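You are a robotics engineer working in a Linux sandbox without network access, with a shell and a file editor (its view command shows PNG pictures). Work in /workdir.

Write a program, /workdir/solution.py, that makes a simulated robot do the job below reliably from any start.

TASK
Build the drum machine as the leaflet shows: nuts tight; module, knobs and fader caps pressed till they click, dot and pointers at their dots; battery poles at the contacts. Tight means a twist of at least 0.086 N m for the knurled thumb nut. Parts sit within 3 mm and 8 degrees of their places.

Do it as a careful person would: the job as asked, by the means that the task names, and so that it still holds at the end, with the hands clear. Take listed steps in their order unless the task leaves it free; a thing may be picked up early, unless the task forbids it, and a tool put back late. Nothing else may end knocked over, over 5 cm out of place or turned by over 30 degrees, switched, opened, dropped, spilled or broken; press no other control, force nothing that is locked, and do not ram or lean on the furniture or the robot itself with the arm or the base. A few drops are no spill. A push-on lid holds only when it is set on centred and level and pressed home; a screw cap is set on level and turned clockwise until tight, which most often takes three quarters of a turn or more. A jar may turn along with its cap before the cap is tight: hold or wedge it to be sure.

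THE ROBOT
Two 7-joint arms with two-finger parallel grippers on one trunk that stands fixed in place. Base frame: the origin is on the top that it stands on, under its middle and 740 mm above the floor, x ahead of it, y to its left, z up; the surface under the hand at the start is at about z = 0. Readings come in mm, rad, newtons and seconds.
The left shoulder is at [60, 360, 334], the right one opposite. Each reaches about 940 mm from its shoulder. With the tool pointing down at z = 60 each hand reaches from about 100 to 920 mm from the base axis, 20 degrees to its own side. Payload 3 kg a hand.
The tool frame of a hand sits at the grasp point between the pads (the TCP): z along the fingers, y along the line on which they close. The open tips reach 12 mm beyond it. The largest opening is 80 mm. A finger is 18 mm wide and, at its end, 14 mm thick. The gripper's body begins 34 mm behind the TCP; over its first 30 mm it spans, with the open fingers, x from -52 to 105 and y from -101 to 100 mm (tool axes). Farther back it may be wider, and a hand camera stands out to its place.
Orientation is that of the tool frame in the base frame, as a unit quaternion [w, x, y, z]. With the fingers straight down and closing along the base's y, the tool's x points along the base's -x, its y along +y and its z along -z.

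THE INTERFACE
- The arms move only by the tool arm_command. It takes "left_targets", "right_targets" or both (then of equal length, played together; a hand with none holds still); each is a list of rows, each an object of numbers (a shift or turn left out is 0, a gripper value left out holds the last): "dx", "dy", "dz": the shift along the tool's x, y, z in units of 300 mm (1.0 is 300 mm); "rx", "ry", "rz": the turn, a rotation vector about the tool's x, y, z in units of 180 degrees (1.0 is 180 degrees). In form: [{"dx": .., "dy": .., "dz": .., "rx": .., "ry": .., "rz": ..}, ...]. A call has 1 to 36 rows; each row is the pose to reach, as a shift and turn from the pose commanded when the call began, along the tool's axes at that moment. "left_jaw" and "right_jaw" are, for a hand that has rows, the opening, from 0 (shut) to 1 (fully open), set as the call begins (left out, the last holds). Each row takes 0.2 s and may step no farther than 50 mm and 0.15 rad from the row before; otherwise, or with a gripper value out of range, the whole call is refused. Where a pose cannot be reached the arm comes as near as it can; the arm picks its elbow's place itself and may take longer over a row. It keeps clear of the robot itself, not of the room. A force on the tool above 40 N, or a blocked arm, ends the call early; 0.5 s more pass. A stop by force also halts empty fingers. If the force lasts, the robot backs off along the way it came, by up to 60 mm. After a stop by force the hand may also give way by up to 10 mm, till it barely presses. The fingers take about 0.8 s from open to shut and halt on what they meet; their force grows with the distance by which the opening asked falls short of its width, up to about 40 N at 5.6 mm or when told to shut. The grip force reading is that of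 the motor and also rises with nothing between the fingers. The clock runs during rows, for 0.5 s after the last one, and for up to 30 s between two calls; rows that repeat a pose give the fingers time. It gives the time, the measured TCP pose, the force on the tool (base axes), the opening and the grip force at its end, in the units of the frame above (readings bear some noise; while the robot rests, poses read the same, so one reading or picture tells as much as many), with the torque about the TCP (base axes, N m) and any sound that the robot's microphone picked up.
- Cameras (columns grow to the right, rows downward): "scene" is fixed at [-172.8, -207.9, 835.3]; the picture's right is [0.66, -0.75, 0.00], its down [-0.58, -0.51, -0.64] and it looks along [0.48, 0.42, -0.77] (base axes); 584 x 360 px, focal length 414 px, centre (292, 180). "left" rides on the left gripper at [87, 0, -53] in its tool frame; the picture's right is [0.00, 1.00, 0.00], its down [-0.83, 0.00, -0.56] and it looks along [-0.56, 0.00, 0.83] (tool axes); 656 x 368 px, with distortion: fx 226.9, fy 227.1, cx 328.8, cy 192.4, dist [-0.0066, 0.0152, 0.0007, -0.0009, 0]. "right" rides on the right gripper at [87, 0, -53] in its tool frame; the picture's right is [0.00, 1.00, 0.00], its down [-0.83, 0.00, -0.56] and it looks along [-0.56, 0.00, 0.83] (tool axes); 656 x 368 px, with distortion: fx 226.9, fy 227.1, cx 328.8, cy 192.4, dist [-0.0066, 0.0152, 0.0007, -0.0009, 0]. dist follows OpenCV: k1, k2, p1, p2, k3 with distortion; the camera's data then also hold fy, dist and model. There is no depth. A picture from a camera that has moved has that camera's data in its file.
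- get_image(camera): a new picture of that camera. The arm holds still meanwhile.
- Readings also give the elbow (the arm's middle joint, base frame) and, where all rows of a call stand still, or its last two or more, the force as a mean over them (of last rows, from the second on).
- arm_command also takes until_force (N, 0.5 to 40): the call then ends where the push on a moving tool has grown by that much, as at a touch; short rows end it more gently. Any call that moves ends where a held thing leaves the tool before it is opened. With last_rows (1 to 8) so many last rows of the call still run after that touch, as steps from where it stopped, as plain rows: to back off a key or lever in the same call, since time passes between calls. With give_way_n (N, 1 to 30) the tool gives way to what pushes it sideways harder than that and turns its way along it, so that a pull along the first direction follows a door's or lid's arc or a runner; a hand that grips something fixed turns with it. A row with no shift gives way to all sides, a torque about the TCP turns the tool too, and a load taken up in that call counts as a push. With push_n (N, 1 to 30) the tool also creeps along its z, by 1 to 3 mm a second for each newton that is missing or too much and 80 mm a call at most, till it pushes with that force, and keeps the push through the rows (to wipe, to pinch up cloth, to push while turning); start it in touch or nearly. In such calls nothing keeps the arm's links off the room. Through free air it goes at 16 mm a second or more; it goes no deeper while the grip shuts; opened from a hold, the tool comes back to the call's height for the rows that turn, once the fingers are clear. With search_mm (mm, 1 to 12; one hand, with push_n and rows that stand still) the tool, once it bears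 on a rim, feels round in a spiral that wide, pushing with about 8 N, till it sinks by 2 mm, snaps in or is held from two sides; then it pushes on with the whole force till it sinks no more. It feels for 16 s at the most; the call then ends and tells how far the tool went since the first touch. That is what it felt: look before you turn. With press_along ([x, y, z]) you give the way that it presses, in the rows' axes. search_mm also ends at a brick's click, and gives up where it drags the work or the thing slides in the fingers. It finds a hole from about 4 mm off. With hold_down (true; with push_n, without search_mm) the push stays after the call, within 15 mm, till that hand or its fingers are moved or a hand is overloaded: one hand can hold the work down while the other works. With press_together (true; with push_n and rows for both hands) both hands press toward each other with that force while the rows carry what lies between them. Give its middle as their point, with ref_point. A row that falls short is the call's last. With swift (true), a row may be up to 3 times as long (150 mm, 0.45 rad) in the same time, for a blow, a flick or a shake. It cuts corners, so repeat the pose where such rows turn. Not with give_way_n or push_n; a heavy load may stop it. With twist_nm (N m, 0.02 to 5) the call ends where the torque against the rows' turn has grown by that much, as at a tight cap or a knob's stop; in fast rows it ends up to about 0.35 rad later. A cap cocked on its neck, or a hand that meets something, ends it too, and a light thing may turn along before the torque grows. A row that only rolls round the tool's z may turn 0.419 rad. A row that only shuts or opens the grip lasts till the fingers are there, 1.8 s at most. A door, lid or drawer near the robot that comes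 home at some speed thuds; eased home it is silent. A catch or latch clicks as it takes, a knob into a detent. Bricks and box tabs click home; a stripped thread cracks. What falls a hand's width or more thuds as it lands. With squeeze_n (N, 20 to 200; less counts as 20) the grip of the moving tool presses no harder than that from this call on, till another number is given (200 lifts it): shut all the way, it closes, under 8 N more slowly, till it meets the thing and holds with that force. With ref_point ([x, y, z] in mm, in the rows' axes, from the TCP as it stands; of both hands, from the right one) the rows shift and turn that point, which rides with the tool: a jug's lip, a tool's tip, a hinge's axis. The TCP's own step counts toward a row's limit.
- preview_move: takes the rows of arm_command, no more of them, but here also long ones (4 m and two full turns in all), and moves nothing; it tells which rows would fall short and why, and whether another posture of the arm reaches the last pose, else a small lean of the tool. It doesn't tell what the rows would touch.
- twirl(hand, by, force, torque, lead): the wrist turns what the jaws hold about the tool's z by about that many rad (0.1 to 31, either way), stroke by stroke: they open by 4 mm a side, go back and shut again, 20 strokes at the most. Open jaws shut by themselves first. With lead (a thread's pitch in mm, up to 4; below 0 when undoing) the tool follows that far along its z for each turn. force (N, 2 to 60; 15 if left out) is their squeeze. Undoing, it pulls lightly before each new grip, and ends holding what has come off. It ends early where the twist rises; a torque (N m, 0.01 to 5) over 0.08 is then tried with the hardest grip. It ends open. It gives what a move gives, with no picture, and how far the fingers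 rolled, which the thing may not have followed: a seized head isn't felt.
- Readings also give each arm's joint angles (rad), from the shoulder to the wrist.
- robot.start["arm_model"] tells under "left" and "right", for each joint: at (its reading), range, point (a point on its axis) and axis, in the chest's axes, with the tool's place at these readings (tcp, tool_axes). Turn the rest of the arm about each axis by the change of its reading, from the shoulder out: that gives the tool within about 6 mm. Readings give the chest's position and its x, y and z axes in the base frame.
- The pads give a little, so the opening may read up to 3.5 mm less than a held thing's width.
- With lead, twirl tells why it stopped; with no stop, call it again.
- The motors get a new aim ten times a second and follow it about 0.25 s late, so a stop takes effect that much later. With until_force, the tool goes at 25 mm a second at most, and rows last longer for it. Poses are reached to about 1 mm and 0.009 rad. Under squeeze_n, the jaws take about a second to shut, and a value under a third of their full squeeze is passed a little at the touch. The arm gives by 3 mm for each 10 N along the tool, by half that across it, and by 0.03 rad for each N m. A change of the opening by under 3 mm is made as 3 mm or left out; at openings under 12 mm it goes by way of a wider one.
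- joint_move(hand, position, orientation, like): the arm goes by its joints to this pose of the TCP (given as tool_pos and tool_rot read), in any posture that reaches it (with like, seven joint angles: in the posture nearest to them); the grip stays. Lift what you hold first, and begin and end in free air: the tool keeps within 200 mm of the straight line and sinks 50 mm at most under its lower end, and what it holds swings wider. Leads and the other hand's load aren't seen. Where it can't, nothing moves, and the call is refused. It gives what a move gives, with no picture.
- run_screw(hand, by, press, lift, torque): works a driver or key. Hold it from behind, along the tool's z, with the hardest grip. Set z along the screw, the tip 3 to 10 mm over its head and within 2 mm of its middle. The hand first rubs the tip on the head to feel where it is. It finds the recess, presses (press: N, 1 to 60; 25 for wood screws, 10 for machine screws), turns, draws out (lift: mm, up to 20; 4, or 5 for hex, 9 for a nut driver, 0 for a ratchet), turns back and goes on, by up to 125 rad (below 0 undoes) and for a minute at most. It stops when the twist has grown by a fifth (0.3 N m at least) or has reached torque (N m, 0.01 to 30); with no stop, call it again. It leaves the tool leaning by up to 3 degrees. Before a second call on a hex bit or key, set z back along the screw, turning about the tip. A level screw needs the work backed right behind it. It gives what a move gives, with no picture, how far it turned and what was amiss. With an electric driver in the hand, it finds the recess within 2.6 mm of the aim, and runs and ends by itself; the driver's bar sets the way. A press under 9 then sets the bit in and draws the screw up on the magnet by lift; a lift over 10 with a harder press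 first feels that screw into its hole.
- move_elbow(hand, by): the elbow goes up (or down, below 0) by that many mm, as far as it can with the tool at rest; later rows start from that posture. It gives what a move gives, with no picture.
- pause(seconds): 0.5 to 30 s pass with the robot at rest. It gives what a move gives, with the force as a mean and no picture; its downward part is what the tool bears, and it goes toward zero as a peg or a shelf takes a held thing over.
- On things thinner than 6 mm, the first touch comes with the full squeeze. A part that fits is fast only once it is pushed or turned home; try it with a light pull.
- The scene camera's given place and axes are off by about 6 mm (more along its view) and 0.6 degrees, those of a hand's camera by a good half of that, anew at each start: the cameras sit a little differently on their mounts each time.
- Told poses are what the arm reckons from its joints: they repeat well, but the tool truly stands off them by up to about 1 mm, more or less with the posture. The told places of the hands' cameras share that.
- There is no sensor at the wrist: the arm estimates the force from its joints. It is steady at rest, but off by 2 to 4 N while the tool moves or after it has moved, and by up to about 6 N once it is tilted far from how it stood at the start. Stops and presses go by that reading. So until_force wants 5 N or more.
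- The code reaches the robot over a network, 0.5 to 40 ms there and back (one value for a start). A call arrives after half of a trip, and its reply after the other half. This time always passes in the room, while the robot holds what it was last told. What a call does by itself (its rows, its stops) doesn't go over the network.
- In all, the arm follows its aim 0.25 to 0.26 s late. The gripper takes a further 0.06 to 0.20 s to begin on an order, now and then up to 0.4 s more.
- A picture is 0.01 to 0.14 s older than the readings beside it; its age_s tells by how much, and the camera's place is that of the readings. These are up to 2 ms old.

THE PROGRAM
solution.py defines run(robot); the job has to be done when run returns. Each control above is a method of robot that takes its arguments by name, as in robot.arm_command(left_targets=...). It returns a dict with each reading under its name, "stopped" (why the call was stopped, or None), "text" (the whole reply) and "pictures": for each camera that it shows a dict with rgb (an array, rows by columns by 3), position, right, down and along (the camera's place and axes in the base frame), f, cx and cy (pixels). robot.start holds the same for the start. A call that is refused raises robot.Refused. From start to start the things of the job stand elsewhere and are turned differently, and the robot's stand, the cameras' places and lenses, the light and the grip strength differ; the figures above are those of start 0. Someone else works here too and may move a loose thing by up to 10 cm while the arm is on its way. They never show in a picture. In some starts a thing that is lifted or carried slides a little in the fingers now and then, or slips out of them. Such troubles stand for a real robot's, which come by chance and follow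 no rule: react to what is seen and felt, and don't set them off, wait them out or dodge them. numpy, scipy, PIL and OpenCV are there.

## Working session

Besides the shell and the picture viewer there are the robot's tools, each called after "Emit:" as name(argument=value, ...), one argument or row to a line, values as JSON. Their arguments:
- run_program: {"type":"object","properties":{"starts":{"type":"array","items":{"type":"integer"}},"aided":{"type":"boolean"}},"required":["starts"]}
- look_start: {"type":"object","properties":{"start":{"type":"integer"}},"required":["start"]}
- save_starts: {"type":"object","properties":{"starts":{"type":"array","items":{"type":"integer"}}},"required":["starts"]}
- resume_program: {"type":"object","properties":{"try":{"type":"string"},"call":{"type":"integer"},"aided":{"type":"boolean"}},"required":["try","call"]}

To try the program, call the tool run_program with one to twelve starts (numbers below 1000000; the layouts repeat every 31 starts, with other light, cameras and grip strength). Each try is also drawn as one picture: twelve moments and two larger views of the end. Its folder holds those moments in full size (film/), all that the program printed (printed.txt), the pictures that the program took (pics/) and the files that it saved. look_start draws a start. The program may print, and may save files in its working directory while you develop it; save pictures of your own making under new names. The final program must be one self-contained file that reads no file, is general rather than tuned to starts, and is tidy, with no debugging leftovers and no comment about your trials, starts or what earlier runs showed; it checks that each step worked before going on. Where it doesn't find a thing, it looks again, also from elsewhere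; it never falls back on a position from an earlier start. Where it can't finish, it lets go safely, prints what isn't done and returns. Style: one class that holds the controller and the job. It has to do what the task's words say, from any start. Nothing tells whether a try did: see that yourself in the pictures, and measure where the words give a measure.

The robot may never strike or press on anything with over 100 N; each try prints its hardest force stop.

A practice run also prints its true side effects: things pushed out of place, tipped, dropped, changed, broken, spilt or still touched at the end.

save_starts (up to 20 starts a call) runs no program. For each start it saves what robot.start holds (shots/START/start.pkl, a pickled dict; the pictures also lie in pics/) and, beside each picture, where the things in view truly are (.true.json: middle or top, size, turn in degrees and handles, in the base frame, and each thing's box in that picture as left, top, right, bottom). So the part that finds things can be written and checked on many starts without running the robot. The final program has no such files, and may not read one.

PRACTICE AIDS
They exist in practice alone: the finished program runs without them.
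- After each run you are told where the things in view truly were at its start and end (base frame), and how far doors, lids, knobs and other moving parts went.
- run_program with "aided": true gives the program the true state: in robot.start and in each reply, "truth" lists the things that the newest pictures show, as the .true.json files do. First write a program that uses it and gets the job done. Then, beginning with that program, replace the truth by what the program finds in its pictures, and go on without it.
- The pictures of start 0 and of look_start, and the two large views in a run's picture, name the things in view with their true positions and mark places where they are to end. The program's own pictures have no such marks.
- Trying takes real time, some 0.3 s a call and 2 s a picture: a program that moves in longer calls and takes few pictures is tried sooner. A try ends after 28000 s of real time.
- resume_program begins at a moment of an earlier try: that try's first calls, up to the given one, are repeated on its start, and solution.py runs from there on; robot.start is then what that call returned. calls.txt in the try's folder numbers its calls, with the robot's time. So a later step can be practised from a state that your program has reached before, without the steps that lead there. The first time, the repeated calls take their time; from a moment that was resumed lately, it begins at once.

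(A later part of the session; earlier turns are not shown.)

Emit:
run_program(
  starts=[1024,1025,1026,1027,1028,1029,1030,1031,1032,1033,1034,1035],
)

```text
start 1024: the program ran to its end; ended at 1155 s after 622 calls; force stops 0; side effects: none; picture: runs/057_start1024/film.png
truly, at the start (base frame, mm): drum machine case middle [320.0, 85.0, 26.0], turned -90.0 degrees; square battery middle [468.0, 160.0, 9.0], turned 79.0 degrees; red drum pad middle [150.0, -36.0, 9.0], turned 155.0 degrees; blue drum pad middle [229.0, -85.0, 9.0], turned 13.0 degrees; yellow drum pad middle [518.0, -175.0, 9.0], turned 88.0 degrees; blue drum pad middle [479.0, -87.0, 9.0], turned 129.0 degrees; yellow drum pad middle [599.0, -253.0, 9.0], turned 142.0 degrees; red drum pad middle [213.0, -248.0, 9.0], turned 97.0 degrees; face plate middle [278.0, 417.0, 9.0], turned 122.0 degrees; sound module middle [449.0, 499.0, 8.0], turned -176.0 degrees; knurled thumb nut middle [459.0, 62.0, 6.0], turned 128.0 degrees; knurled thumb nut middle [178.0, 74.0, 6.0], turned 30.0 degrees; knurled thumb nut middle [113.0, -218.0, 6.0], turned 116.0 degrees; knurled thumb nut middle [253.0, -150.0, 6.0], turned 23.0 degrees; black pointer knob middle [318.0, -93.0, 9.0], turned -45.0 degrees; teal pointer knob middle [324.0, -174.0, 9.0], turned -113.0 degrees
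truly, at the end (base frame, mm): drum machine case middle [318.0, 84.0, 26.0], turned -91.0 degrees; red drum pad middle [299.0, 42.0, 37.0], turned -91.0 degrees; blue drum pad middle [301.0, 128.0, 37.0], turned -1.0 degrees; yellow drum pad middle [300.0, 85.0, 37.0], turned 89.0 degrees; blue drum pad middle [254.0, 86.0, 37.0], turned 179.0 degrees; yellow drum pad middle [253.0, 43.0, 37.0], turned 180.0 degrees; red drum pad middle [255.0, 129.0, 37.0], turned 179.0 degrees; face plate middle [318.0, 84.0, 45.0], turned -91.0 degrees; knurled thumb nut middle [241.0, -6.0, 45.0], turned -13.0 degrees; knurled thumb nut middle [395.0, 175.0, 45.0], turned 37.0 degrees; knurled thumb nut middle [245.0, 178.0, 45.0], turned 3.0 degrees; knurled thumb nut middle [391.0, -9.0, 45.0], turned 28.0 degrees; black pointer knob middle [386.0, 65.0, 49.0], turned -90.0 degrees; teal pointer knob middle [386.0, 101.0, 49.0], turned -91.0 degrees; black pointer knob middle [387.0, 137.0, 49.0], turned -91.0 degrees; teal pointer knob middle [385.0, 29.0, 49.0], turned -92.0 degrees

start 1025: the program ran to its end; ended at 1339 s after 744 calls; force stops 0; side effects: none; picture: runs/057_start1025/film.png
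truly, at the start (base frame, mm): drum machine case middle [320.0, 285.0, 26.0], turned -90.0 degrees; square battery middle [466.0, 277.0, 9.0], turned -26.0 degrees; red drum pad middle [480.0, -2.0, 9.0], turned -119.0 degrees; blue drum pad middle [133.0, 79.0, 9.0], turned 62.0 degrees; yellow drum pad middle [109.0, 195.0, 9.0], turned -173.0 degrees; blue drum pad middle [333.0, 44.0, 9.0], turned 121.0 degrees; yellow drum pad middle [198.0, 127.0, 9.0], turned 163.0 degrees; red drum pad middle [488.0, 209.0, 9.0], turned 108.0 degrees; face plate middle [171.0, 625.0, 9.0], turned 91.0 degrees; sound module middle [438.0, 534.0, 8.0], turned -94.0 degrees; knurled thumb nut middle [186.0, 197.0, 6.0], turned -57.0 degrees; knurled thumb nut middle [596.0, 23.0, 6.0], turned -39.0 degrees; knurled thumb nut middle [504.0, 126.0, 6.0], turned 87.0 degrees; knurled thumb nut middle [188.0, 239.0, 6.0], turned -163.0 degrees; black pointer knob middle [395.0, 124.0, 9.0], turned -80.0 degrees; teal pointer knob middle [360.0, -9.0, 9.0], turned 43.0 degrees
truly, at the end (base frame, mm): drum machine case middle [319.0, 285.0, 26.0], turned -91.0 degrees; red drum pad middle [300.0, 242.0, 37.0], turned -91.0 degrees; blue drum pad middle [255.0, 286.0, 37.0], turned 89.0 degrees; yellow drum pad middle [254.0, 243.0, 37.0], turned 179.0 degrees; blue drum pad middle [302.0, 328.0, 37.0], turned 179.0 degrees; yellow drum pad middle [301.0, 285.0, 37.0], turned 179.0 degrees; red drum pad middle [256.0, 329.0, 37.0], turned -91.0 degrees; face plate middle [319.0, 285.0, 45.0], turned -91.0 degrees; knurled thumb nut middle [242.0, 194.0, 45.0], turned -77.0 degrees; knurled thumb nut middle [245.0, 378.0, 45.0], turned 39.0 degrees; knurled thumb nut middle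 [395.0, 375.0, 45.0], turned 126.0 degrees; knurled thumb nut middle [392.0, 191.0, 45.0], turned -159.0 degrees; black pointer knob middle [387.0, 337.0, 49.0], turned -90.0 degrees; teal pointer knob middle [387.0, 301.0, 49.0], turned -91.0 degrees; black pointer knob middle [386.0, 265.0, 49.0], turned -92.0 degrees; teal pointer knob middle [386.0, 229.0, 49.0], turned -93.0 degrees

start 1026: the program ran to its end; ended at 1140 s after 610 calls; force stops 0; side effects: none; picture: runs/057_start1026/film.png
truly, at the start (base frame, mm): drum machine case middle [317.0, 93.0, 26.0], turned -90.0 degrees; square battery middle [462.0, 131.0, 9.0], turned 164.0 degrees; red drum pad middle [169.0, -135.0, 9.0], turned -28.0 degrees; blue drum pad middle [155.0, -27.0, 9.0], turned -72.0 degrees; yellow drum pad middle [160.0, -234.0, 9.0], turned -104.0 degrees; blue drum pad middle [236.0, -68.0, 9.0], turned -81.0 degrees; yellow drum pad middle [373.0, -200.0, 9.0], turned -69.0 degrees; red drum pad middle [483.0, -172.0, 9.0], turned -142.0 degrees; face plate middle [352.0, 349.0, 9.0], turned -88.0 degrees; sound module middle [538.0, 371.0, 8.0], turned -19.0 degrees; knurled thumb nut middle [298.0, -210.0, 6.0], turned -11.0 degrees; knurled thumb nut middle [215.0, -201.0, 6.0], turned -104.0 degrees; knurled thumb nut middle [340.0, -107.0, 6.0], turned -28.0 degrees; knurled thumb nut middle [106.0, -128.0, 6.0], turned -45.0 degrees; black pointer knob middle [448.0, 44.0, 9.0], turned -145.0 degrees; teal pointer knob middle [482.0, -112.0, 9.0], turned -87.0 degrees
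truly, at the end (base frame, mm): drum machine case middle [316.0, 92.0, 26.0], turned -90.0 degrees; red drum pad middle [252.0, 135.0, 37.0], turned 0.0 degrees; blue drum pad middle [252.0, 92.0, 37.0], turned -180.0 degrees; yellow drum pad middle [252.0, 49.0, 37.0], turned -90.0 degrees; blue drum pad middle [298.0, 135.0, 37.0], turned -90.0 degrees; yellow drum pad middle [298.0, 92.0, 37.0], turned -89.0 degrees; red drum pad middle [298.0, 49.0, 37.0], turned -90.0 degrees; face plate middle [315.0, 92.0, 45.0], turned -90.0 degrees; knurled thumb nut middle [240.0, 184.0, 45.0], turned 29.0 degrees; knurled thumb nut middle [391.0, 0.0, 45.0], turned -101.0 degrees; knurled thumb nut middle [390.0, 184.0, 45.0], turned -17.0 degrees; knurled thumb nut middle [241.0, 0.0, 45.0], turned 5.0 degrees; black pointer knob middle [384.0, 74.0, 49.0], turned -91.0 degrees; teal pointer knob middle [383.0, 110.0, 49.0], turned -89.0 degrees; black pointer knob middle [383.0, 146.0, 49.0], turned -90.0 degrees; teal pointer knob middle [384.0, 38.0, 49.0], turned -92.0 degrees

start 1027: the program ran to its end; ended at 1141 s after 639 calls; force stops 0; side effects: none; picture: runs/057_start1027/film.png
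truly, at the start (base frame, mm): drum machine case middle [270.0, 88.0, 26.0], turned -172.0 degrees; square battery middle [437.0, 0.0, 9.0], turned 78.0 degrees; red drum pad middle [264.0, -169.0, 9.0], turned -47.0 degrees; blue drum pad middle [213.0, -261.0, 9.0], turned 173.0 degrees; yellow drum pad middle [333.0, -274.0, 9.0], turned 108.0 degrees; blue drum pad middle [236.0, -61.0, 9.0], turned -136.0 degrees; yellow drum pad middle [457.0, -89.0, 9.0], turned 179.0 degrees; red drum pad middle [47.0, -89.0, 9.0], turned 93.0 degrees; face plate middle [284.0, 375.0, 9.0], turned -139.0 degrees; sound module middle [462.0, 438.0, 8.0], turned 120.0 degrees; knurled thumb nut middle [523.0, -252.0, 6.0], turned -16.0 degrees; knurled thumb nut middle [128.0, -76.0, 6.0], turned -29.0 degrees; knurled thumb nut middle [101.0, -183.0, 6.0], turned 170.0 degrees; knurled thumb nut middle [347.0, -169.0, 6.0], turned 88.0 degrees; black pointer knob middle [335.0, -116.0, 9.0], turned 5.0 degrees; teal pointer knob middle [441.0, -194.0, 9.0], turned -66.0 degrees
truly, at the end (base frame, mm): drum machine case middle [270.0, 90.0, 26.0], turned -171.0 degrees; red drum pad middle [224.0, 101.0, 37.0], turned 99.0 degrees; blue drum pad middle [260.0, 153.0, 37.0], turned -82.0 degrees; yellow drum pad middle [218.0, 147.0, 37.0], turned -172.0 degrees; blue drum pad middle [309.0, 114.0, 37.0], turned -81.0 degrees; yellow drum pad middle [267.0, 108.0, 37.0], turned -171.0 degrees; red drum pad middle [302.0, 159.0, 37.0], turned -172.0 degrees; face plate middle [270.0, 90.0, 45.0], turned -171.0 degrees; knurled thumb nut middle [372.0, 29.0, 45.0], turned 0.0 degrees; knurled thumb nut middle [190.0, 2.0, 45.0], turned -46.0 degrees; knurled thumb nut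 middle [349.0, 178.0, 45.0], turned -124.0 degrees; knurled thumb nut middle [167.0, 150.0, 45.0], turned -39.0 degrees; black pointer knob middle [333.0, 30.0, 49.0], turned -170.0 degrees; teal pointer knob middle [298.0, 25.0, 49.0], turned -169.0 degrees; black pointer knob middle [262.0, 20.0, 49.0], turned -171.0 degrees; teal pointer knob middle [226.0, 14.0, 49.0], turned -170.0 degrees

start 1028: the program ran to its end; ended at 1040 s after 580 calls; force stops 0; side effects: none; picture: runs/057_start1028/film.png
truly, at the start (base frame, mm): drum machine case middle [310.0, 31.0, 26.0], turned -90.0 degrees; square battery middle [477.0, 198.0, 9.0], turned 57.0 degrees; red drum pad middle [259.0, -200.0, 9.0], turned -8.0 degrees; blue drum pad middle [153.0, -231.0, 9.0], turned 45.0 degrees; yellow drum pad middle [148.0, -18.0, 9.0], turned 89.0 degrees; blue drum pad middle [235.0, -140.0, 9.0], turned 112.0 degrees; yellow drum pad middle [344.0, -243.0, 9.0], turned -2.0 degrees; red drum pad middle [527.0, -225.0, 9.0], turned 11.0 degrees; face plate middle [275.0, 324.0, 9.0], turned -35.0 degrees; sound module middle [539.0, 363.0, 8.0], turned -86.0 degrees; knurled thumb nut middle [315.0, -161.0, 6.0], turned 88.0 degrees; knurled thumb nut middle [536.0, -362.0, 6.0], turned 61.0 degrees; knurled thumb nut middle [281.0, -261.0, 6.0], turned 92.0 degrees; knurled thumb nut middle [375.0, -163.0, 6.0], turned 127.0 degrees; black pointer knob middle [481.0, 4.0, 9.0], turned 19.0 degrees; teal pointer knob middle [451.0, -274.0, 9.0], turned 102.0 degrees
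truly, at the end (base frame, mm): drum machine case middle [309.0, 29.0, 26.0], turned -91.0 degrees; red drum pad middle [290.0, -13.0, 37.0], turned -1.0 degrees; blue drum pad middle [245.0, 30.0, 37.0], turned 89.0 degrees; yellow drum pad middle [291.0, 29.0, 37.0], turned 179.0 degrees; blue drum pad middle [291.0, 72.0, 37.0], turned 179.0 degrees; yellow drum pad middle [244.0, -13.0, 37.0], turned -1.0 degrees; red drum pad middle [246.0, 73.0, 37.0], turned -1.0 degrees; face plate middle [309.0, 29.0, 45.0], turned -91.0 degrees; knurled thumb nut middle [232.0, -61.0, 45.0], turned -173.0 degrees; knurled thumb nut middle [235.0, 123.0, 45.0], turned 126.0 degrees; knurled thumb nut middle [382.0, -64.0, 45.0], turned 127.0 degrees; knurled thumb nut middle [385.0, 120.0, 45.0], turned 164.0 degrees; black pointer knob middle [376.0, 10.0, 49.0], turned -94.0 degrees; teal pointer knob middle [377.0, 46.0, 49.0], turned -93.0 degrees; black pointer knob middle [378.0, 82.0, 49.0], turned -89.0 degrees; teal pointer knob middle [376.0, -26.0, 49.0], turned -88.0 degrees

start 1029: the program ran to its end; ended at 1830 s after 885 calls; force stops 0; side effects: none; picture: runs/057_start1029/film.png
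truly, at the start (base frame, mm): drum machine case middle [231.0, 91.0, 26.0], turned 4.0 degrees; square battery middle [567.0, 396.0, 9.0], turned 139.0 degrees; red drum pad middle [137.0, -128.0, 9.0], turned 112.0 degrees; blue drum pad middle [177.0, -301.0, 9.0], turned -71.0 degrees; yellow drum pad middle [174.0, -195.0, 9.0], turned -161.0 degrees; blue drum pad middle [233.0, -103.0, 9.0], turned 148.0 degrees; yellow drum pad middle [314.0, -72.0, 9.0], turned 168.0 degrees; red drum pad middle [326.0, -261.0, 9.0], turned 63.0 degrees; face plate middle [361.0, 446.0, 9.0], turned 148.0 degrees; sound module middle [484.0, 111.0, 8.0], turned 28.0 degrees; knurled thumb nut middle [427.0, 217.0, 6.0], turned -93.0 degrees; knurled thumb nut middle [306.0, 248.0, 6.0], turned 63.0 degrees; knurled thumb nut middle [421.0, 119.0, 6.0], turned -149.0 degrees; black pointer knob middle [288.0, -129.0, 9.0], turned -122.0 degrees; teal pointer knob middle [398.0, -200.0, 9.0], turned 126.0 degrees; black pointer knob middle [401.0, -26.0, 9.0], turned 168.0 degrees
truly, at the end (base frame, mm): drum machine case middle [231.0, 88.0, 26.0], turned 4.0 degrees; red drum pad middle [275.0, 73.0, 37.0], turned 4.0 degrees; blue drum pad middle [235.0, 25.0, 37.0], turned 4.0 degrees; yellow drum pad middle [278.0, 28.0, 37.0], turned -86.0 degrees; blue drum pad middle [189.0, 67.0, 37.0], turned -176.0 degrees; yellow drum pad middle [232.0, 70.0, 37.0], turned 94.0 degrees; red drum pad middle [193.0, 21.0, 37.0], turned 4.0 degrees; face plate middle [230.0, 88.0, 45.0], turned 4.0 degrees; knurled thumb nut middle [328.0, 20.0, 45.0], turned -110.0 degrees; knurled thumb nut middle [317.0, 169.0, 45.0], turned 11.0 degrees; knurled thumb nut middle [144.0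, 6.0, 45.0], turned -142.0 degrees; knurled thumb nut middle [134.0, 156.0, 45.0], turned -141.0 degrees; black pointer knob middle [244.0, 157.0, 49.0], turned 5.0 degrees; teal pointer knob middle [280.0, 160.0, 49.0], turned 5.0 degrees; fader cap middle [317.0, 106.0, 47.0], turned 3.0 degrees

start 1030: the program ran to its end; ended at 1252 s after 722 calls; force stops 0; side effects: none; picture: runs/057_start1030/film.png
truly, at the start (base frame, mm): drum machine case middle [319.0, 167.0, 26.0], turned -91.0 degrees; square battery middle [487.0, 256.0, 9.0], turned -14.0 degrees; red drum pad middle [245.0, -169.0, 9.0], turned -48.0 degrees; blue drum pad middle [72.0, 83.0, 9.0], turned 137.0 degrees; yellow drum pad middle [481.0, -63.0, 9.0], turned -8.0 degrees; blue drum pad middle [168.0, 14.0, 9.0], turned -67.0 degrees; yellow drum pad middle [15.0, -124.0, 9.0], turned -90.0 degrees; red drum pad middle [485.0, 179.0, 9.0], turned -119.0 degrees; face plate middle [342.0, 416.0, 9.0], turned -89.0 degrees; sound module middle [481.0, 316.0, 8.0], turned 46.0 degrees; knurled thumb nut middle [198.0, 268.0, 6.0], turned 176.0 degrees; knurled thumb nut middle [497.0, 32.0, 6.0], turned 3.0 degrees; knurled thumb nut middle [254.0, -4.0, 6.0], turned -52.0 degrees; knurled thumb nut middle [323.0, -7.0, 6.0], turned -94.0 degrees; black pointer knob middle [359.0, -49.0, 9.0], turned 52.0 degrees; teal pointer knob middle [300.0, -132.0, 9.0], turned -95.0 degrees
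truly, at the end (base frame, mm): drum machine case middle [319.0, 166.0, 26.0], turned -91.0 degrees; red drum pad middle [256.0, 210.0, 37.0], turned -2.0 degrees; blue drum pad middle [255.0, 167.0, 37.0], turned 179.0 degrees; yellow drum pad middle [301.0, 166.0, 37.0], turned -1.0 degrees; blue drum pad middle [302.0, 209.0, 37.0], turned -91.0 degrees; yellow drum pad middle [254.0, 124.0, 37.0], turned -91.0 degrees; red drum pad middle [300.0, 123.0, 37.0], turned -1.0 degrees; face plate middle [319.0, 165.0, 45.0], turned -91.0 degrees; knurled thumb nut middle [246.0, 259.0, 45.0], turned 151.0 degrees; knurled thumb nut middle [392.0, 72.0, 45.0], turned 4.0 degrees; knurled thumb nut middle [396.0, 256.0, 45.0], turned 35.0 degrees; knurled thumb nut middle [242.0, 76.0, 45.0], turned -30.0 degrees; black pointer knob middle [388.0, 218.0, 49.0], turned -93.0 degrees; teal pointer knob middle [386.0, 110.0, 49.0], turned -96.0 degrees; black pointer knob middle [386.0, 146.0, 49.0], turned -90.0 degrees; teal pointer knob middle [387.0, 182.0, 49.0], turned -91.0 degrees

start 1031: the program ran to its end; ended at 1193 s after 642 calls; force stops 0; side effects: none; picture: runs/057_start1031/film.png
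truly, at the start (base frame, mm): drum machine case middle [314.0, -88.0, 26.0], turned -91.0 degrees; square battery middle [442.0, 108.0, 9.0], turned 35.0 degrees; red drum pad middle [158.0, -498.0, 9.0], turned 155.0 degrees; blue drum pad middle [158.0, -216.0, 9.0], turned 27.0 degrees; yellow drum pad middle [239.0, -250.0, 9.0], turned 107.0 degrees; blue drum pad middle [202.0, -311.0, 9.0], turned -135.0 degrees; yellow drum pad middle [396.0, -403.0, 9.0], turned -99.0 degrees; red drum pad middle [453.0, -111.0, 9.0], turned -127.0 degrees; face plate middle [257.0, 243.0, 9.0], turned -75.0 degrees; sound module middle [649.0, 184.0, 8.0], turned 140.0 degrees; knurled thumb nut middle [471.0, -51.0, 6.0], turned -110.0 degrees; knurled thumb nut middle [351.0, -448.0, 6.0], turned 90.0 degrees; knurled thumb nut middle [581.0, -410.0, 6.0], turned 35.0 degrees; black pointer knob middle [362.0, -244.0, 9.0], turned -162.0 degrees; teal pointer knob middle [366.0, -312.0, 9.0], turned -176.0 degrees; black pointer knob middle [409.0, -277.0, 9.0], turned -159.0 degrees
truly, at the end (base frame, mm): drum machine case middle [313.0, -87.0, 26.0], turned -91.0 degrees; red drum pad middle [251.0, -42.0, 37.0], turned 179.0 degrees; blue drum pad middle [297.0, -43.0, 37.0], turned 88.0 degrees; yellow drum pad middle [249.0, -128.0, 37.0], turned 89.0 degrees; blue drum pad middle [250.0, -85.0, 37.0], turned -92.0 degrees; yellow drum pad middle [296.0, -86.0, 37.0], turned -1.0 degrees; red drum pad middle [295.0, -129.0, 37.0], turned 179.0 degrees; face plate middle [314.0, -87.0, 45.0], turned -92.0 degrees; knurled thumb nut middle [236.0, -177.0, 45.0], turned -126.0 degrees; knurled thumb nut middle [386.0, -181.0, 45.0], turned 105.0 degrees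; knurled thumb nut middle [391.0, 3.0, 45.0], turned 104.0 degrees; black pointer knob middle [381.0, -107.0, 49.0], turned -92.0 degrees; teal pointer knob middle [382.0, -71.0, 49.0], turned -92.0 degrees; black pointer knob middle [383.0, -35.0, 49.0], turned -90.0 degrees; teal pointer knob middle [380.0, -143.0, 49.0], turned -90.0 degrees; fader cap middle [304.0, 0.0, 47.0], turned -92.0 degrees

start 1032: the program ran to its end; ended at 1256 s after 687 calls; force stops 0; side effects: none; picture: runs/057_start1032/film.png
truly, at the start (base frame, mm): drum machine case middle [209.0, 112.0, 26.0], turned -148.0 degrees; square battery middle [422.0, 185.0, 9.0], turned 164.0 degrees; red drum pad middle [280.0, -73.0, 9.0], turned -117.0 degrees; blue drum pad middle [381.0, -237.0, 9.0], turned 146.0 degrees; yellow drum pad middle [220.0, -171.0, 9.0], turned 123.0 degrees; blue drum pad middle [410.0, -23.0, 9.0], turned 33.0 degrees; yellow drum pad middle [108.0, -91.0, 9.0], turned 40.0 degrees; red drum pad middle [416.0, 103.0, 9.0], turned -23.0 degrees; face plate middle [253.0, 414.0, 9.0], turned -128.0 degrees; sound module middle [470.0, 370.0, 8.0], turned -143.0 degrees; knurled thumb nut middle [500.0, -261.0, 6.0], turned -118.0 degrees; knurled thumb nut middle [254.0, -270.0, 6.0], turned 23.0 degrees; knurled thumb nut middle [165.0, -202.0, 6.0], turned -30.0 degrees; knurled thumb nut middle [587.0, -115.0, 6.0], turned 64.0 degrees; black pointer knob middle [299.0, -143.0, 9.0], turned -57.0 degrees; teal pointer knob middle [446.0, -79.0, 9.0], turned -73.0 degrees
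truly, at the end (base frame, mm): drum machine case middle [211.0, 109.0, 26.0], turned -149.0 degrees; red drum pad middle [214.0, 186.0, 37.0], turned -58.0 degrees; blue drum pad middle [178.0, 164.0, 37.0], turned -59.0 degrees; yellow drum pad middle [202.0, 124.0, 37.0], turned 121.0 degrees; blue drum pad middle [238.0, 147.0, 37.0], turned 31.0 degrees; yellow drum pad middle [141.0, 142.0, 37.0], turned 31.0 degrees; red drum pad middle [165.0, 102.0, 37.0], turned 31.0 degrees; face plate middle [211.0, 109.0, 45.0], turned -149.0 degrees; knurled thumb nut middle [328.0, 92.0, 45.0], turned -137.0 degrees; knurled thumb nut middle [171.0, -3.0, 45.0], turned 59.0 degrees; knurled thumb nut middle [93.0, 126.0, 45.0], turned 39.0 degrees; knurled thumb nut middle [251.0, 221.0, 45.0], turned 108.0 degrees; black pointer knob middle [292.0, 79.0, 49.0], turned -148.0 degrees; teal pointer knob middle [261.0, 60.0, 49.0], turned -149.0 degrees; black pointer knob middle [231.0, 42.0, 49.0], turned -146.0 degrees; teal pointer knob middle [200.0, 23.0, 49.0], turned -144.0 degrees

start 1033: the program ran to its end; ended at 1458 s after 836 calls; force stops 0; side effects: none; picture: runs/057_start1033/film.png
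truly, at the start (base frame, mm): drum machine case middle [320.0, 285.0, 26.0], turned -90.0 degrees; square battery middle [524.0, 607.0, 9.0], turned -30.0 degrees; red drum pad middle [310.0, 63.0, 9.0], turned -24.0 degrees; yellow drum pad middle [154.0, 107.0, 9.0], turned -3.0 degrees; blue drum pad middle [218.0, -43.0, 9.0], turned 171.0 degrees; yellow drum pad middle [159.0, 187.0, 9.0], turned -73.0 degrees; red drum pad middle [489.0, 322.0, 9.0], turned 159.0 degrees; face plate middle [240.0, 569.0, 9.0], turned 141.0 degrees; sound module middle [418.0, 488.0, 8.0], turned 105.0 degrees; knurled thumb nut middle [452.0, -86.0, 6.0], turned -156.0 degrees; knurled thumb nut middle [373.0, 134.0, 6.0], turned -78.0 degrees; knurled thumb nut middle [268.0, -62.0, 6.0], turned -179.0 degrees; knurled thumb nut middle [511.0, -7.0, 6.0], turned 6.0 degrees; black pointer knob middle [466.0, 199.0, 9.0], turned -71.0 degrees; teal pointer knob middle [378.0, 47.0, 9.0], turned 33.0 degrees; black pointer knob middle [493.0, 91.0, 9.0], turned -81.0 degrees
truly, at the end (base frame, mm): drum machine case middle [320.0, 284.0, 26.0], turned -90.0 degrees; red drum pad middle [256.0, 327.0, 37.0], turned -1.0 degrees; blue drum pad middle [256.0, 285.0, 37.0], turned 180.0 degrees; yellow drum pad middle [302.0, 284.0, 37.0], turned 0.0 degrees; blue drum pad middle [302.0, 327.0, 37.0], turned 180.0 degrees; yellow drum pad middle [256.0, 242.0, 37.0], turned -90.0 degrees; red drum pad middle [301.0, 241.0, 37.0], turned 180.0 degrees; face plate middle [320.0, 284.0, 45.0], turned -90.0 degrees; knurled thumb nut middle [245.0, 376.0, 45.0], turned -91.0 degrees; knurled thumb nut middle [244.0, 192.0, 45.0], turned -128.0 degrees; knurled thumb nut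 middle [394.0, 192.0, 45.0], turned -82.0 degrees; knurled thumb nut middle [395.0, 376.0, 45.0], turned 0.0 degrees; black pointer knob middle [388.0, 338.0, 49.0], turned -89.0 degrees; teal pointer knob middle [388.0, 302.0, 49.0], turned -92.0 degrees; black pointer knob middle [388.0, 266.0, 49.0], turned -91.0 degrees; teal pointer knob middle [388.0, 230.0, 49.0], turned -88.0 degrees

start 1034: the program ran to its end; ended at 1244 s after 719 calls; force stops 0; side effects: none; picture: runs/057_start1034/film.png
truly, at the start (base frame, mm): drum machine case middle [312.0, 97.0, 26.0], turned -91.0 degrees; square battery middle [456.0, 81.0, 9.0], turned 28.0 degrees; blue drum pad middle [489.0, -142.0, 9.0], turned 99.0 degrees; yellow drum pad middle [292.0, -180.0, 9.0], turned -108.0 degrees; blue drum pad middle [232.0, -100.0, 9.0], turned 154.0 degrees; red drum pad middle [628.0, -180.0, 9.0], turned -76.0 degrees; face plate middle [391.0, 353.0, 9.0], turned 3.0 degrees; sound module middle [466.0, 143.0, 8.0], turned 172.0 degrees; knurled thumb nut middle [179.0, 169.0, 6.0], turned 147.0 degrees; knurled thumb nut middle [430.0, -61.0, 6.0], turned -84.0 degrees; knurled thumb nut middle [234.0, -224.0, 6.0], turned -130.0 degrees; knurled thumb nut middle [538.0, -325.0, 6.0], turned 169.0 degrees; black pointer knob middle [341.0, -83.0, 9.0], turned 22.0 degrees; teal pointer knob middle [363.0, -202.0, 9.0], turned -13.0 degrees; black pointer knob middle [391.0, -108.0, 9.0], turned -76.0 degrees; teal pointer knob middle [313.0, -257.0, 9.0], turned 110.0 degrees
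truly, at the end (base frame, mm): drum machine case middle [312.0, 95.0, 26.0], turned -91.0 degrees; red drum pad middle [249.0, 140.0, 37.0], turned -2.0 degrees; blue drum pad middle [248.0, 97.0, 37.0], turned 179.0 degrees; yellow drum pad middle [294.0, 96.0, 37.0], turned -92.0 degrees; blue drum pad middle [294.0, 139.0, 37.0], turned 179.0 degrees; yellow drum pad middle [247.0, 54.0, 37.0], turned 89.0 degrees; red drum pad middle [293.0, 53.0, 37.0], turned -1.0 degrees; face plate middle [312.0, 95.0, 45.0], turned -91.0 degrees; knurled thumb nut middle [384.0, 2.0, 45.0], turned 158.0 degrees; knurled thumb nut middle [389.0, 186.0, 45.0], turned -47.0 degrees; knurled thumb nut middle [234.0, 5.0, 45.0], turned -12.0 degrees; knurled thumb nut middle [239.0, 189.0, 45.0], turned -151.0 degrees; black pointer knob middle [379.0, 76.0, 49.0], turned -89.0 degrees; teal pointer knob middle [380.0, 112.0, 49.0], turned -93.0 degrees; black pointer knob middle [381.0, 148.0, 49.0], turned -89.0 degrees; teal pointer knob middle [378.0, 40.0, 49.0], turned -91.0 degrees

start 1035: the program ran to its end; ended at 6434 s after 3208 calls; force stops 0; side effects: none; picture: runs/057_start1035/film.png
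truly, at the start (base frame, mm): drum machine case middle [322.0, 281.0, 26.0], turned -89.0 degrees; square battery middle [399.0, 456.0, 9.0], turned -94.0 degrees; red drum pad middle [173.0, 254.0, 9.0], turned -140.0 degrees; blue drum pad middle [366.0, -80.0, 9.0], turned 97.0 degrees; yellow drum pad middle [225.0, 122.0, 9.0], turned -179.0 degrees; blue drum pad middle [81.0, -18.0, 9.0], turned 151.0 degrees; yellow drum pad middle [112.0, -96.0, 9.0], turned -6.0 degrees; red drum pad middle [464.0, 302.0, 9.0], turned -11.0 degrees; face plate middle [242.0, 544.0, 9.0], turned -6.0 degrees; sound module middle [478.0, 481.0, 8.0], turned 85.0 degrees; knurled thumb nut middle [228.0, 60.0, 6.0], turned -50.0 degrees; knurled thumb nut middle [524.0, -33.0, 6.0], turned -134.0 degrees; knurled thumb nut middle [185.0, 77.0, 6.0], turned 93.0 degrees; knurled thumb nut middle [176.0, 132.0, 6.0], turned -121.0 degrees; black pointer knob middle [324.0, 122.0, 9.0], turned -49.0 degrees; teal pointer knob middle [281.0, 59.0, 9.0], turned -123.0 degrees
truly, at the end (base frame, mm): drum machine case middle [321.0, 280.0, 26.0], turned -89.0 degrees; red drum pad middle [304.0, 237.0, 37.0], turned -179.0 degrees; blue drum pad middle [302.0, 322.0, 37.0], turned 91.0 degrees; yellow drum pad middle [303.0, 280.0, 37.0], turned -179.0 degrees; blue drum pad middle [257.0, 279.0, 37.0], turned -179.0 degrees; yellow drum pad middle [257.0, 236.0, 37.0], turned 1.0 degrees; red drum pad middle [256.0, 322.0, 37.0], turned -179.0 degrees; face plate middle [322.0, 279.0, 45.0], turned -89.0 degrees; knurled thumb nut middle [397.0, 189.0, 45.0], turned -73.0 degrees; knurled thumb nut middle [245.0, 370.0, 45.0], turned 70.0 degrees; knurled thumb nut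 middle [247.0, 186.0, 45.0], turned -138.0 degrees; black pointer knob middle [389.0, 262.0, 49.0], turned -89.0 degrees; teal pointer knob middle [389.0, 298.0, 49.0], turned -88.0 degrees; black pointer knob middle [388.0, 334.0, 49.0], turned -89.0 degrees; teal pointer knob middle [390.0, 226.0, 49.0], turned -90.0 degrees; fader cap middle [334.0, 193.0, 47.0], turned 91.0 degrees
```

```bash
cd /workdir; for s in $(seq 1024 1035); do echo "== $s: $(cat runs/057_start$s/printed.txt | head -5)"; done; ls runs/057_start1035/pics | wc -l; awk '{print $4}' runs/057_start1035/calls.txt | sort | uniq -c; grep -n twirl runs/057_start1035/calls.txt | awk '{printf "%s ", $0}' | cut -c1-1500; cd tmp; python3 chk.py 057 1024:318,84,-91 1025:319,285,-91 1026:316,92,-90 1027:270,90,-171 1028:309,29,-91 1029:231,88,4 1030:319,166,-91 1031:313,-87,-91 1032:211,109,-149 1033:320,284,-90 1034:312,95,-91 1035:321,280,-89
```

```text
== 1024: 
== 1025: 
== 1026: 
== 1027: 
== 1028: 
== 1029: 
== 1030: 
== 1031: 
== 1032: 
== 1033: 
== 1034: 
== 1035: 
1328
    822 arm_command
    661 get_image
   1510 joint_move
      4 twirl
2673:2673 5822.0 s twirl 2717:2717 5938.7 s twirl 2757:2757 6044.6 s twirl 2834:2834 6212.9 s twirl 
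```

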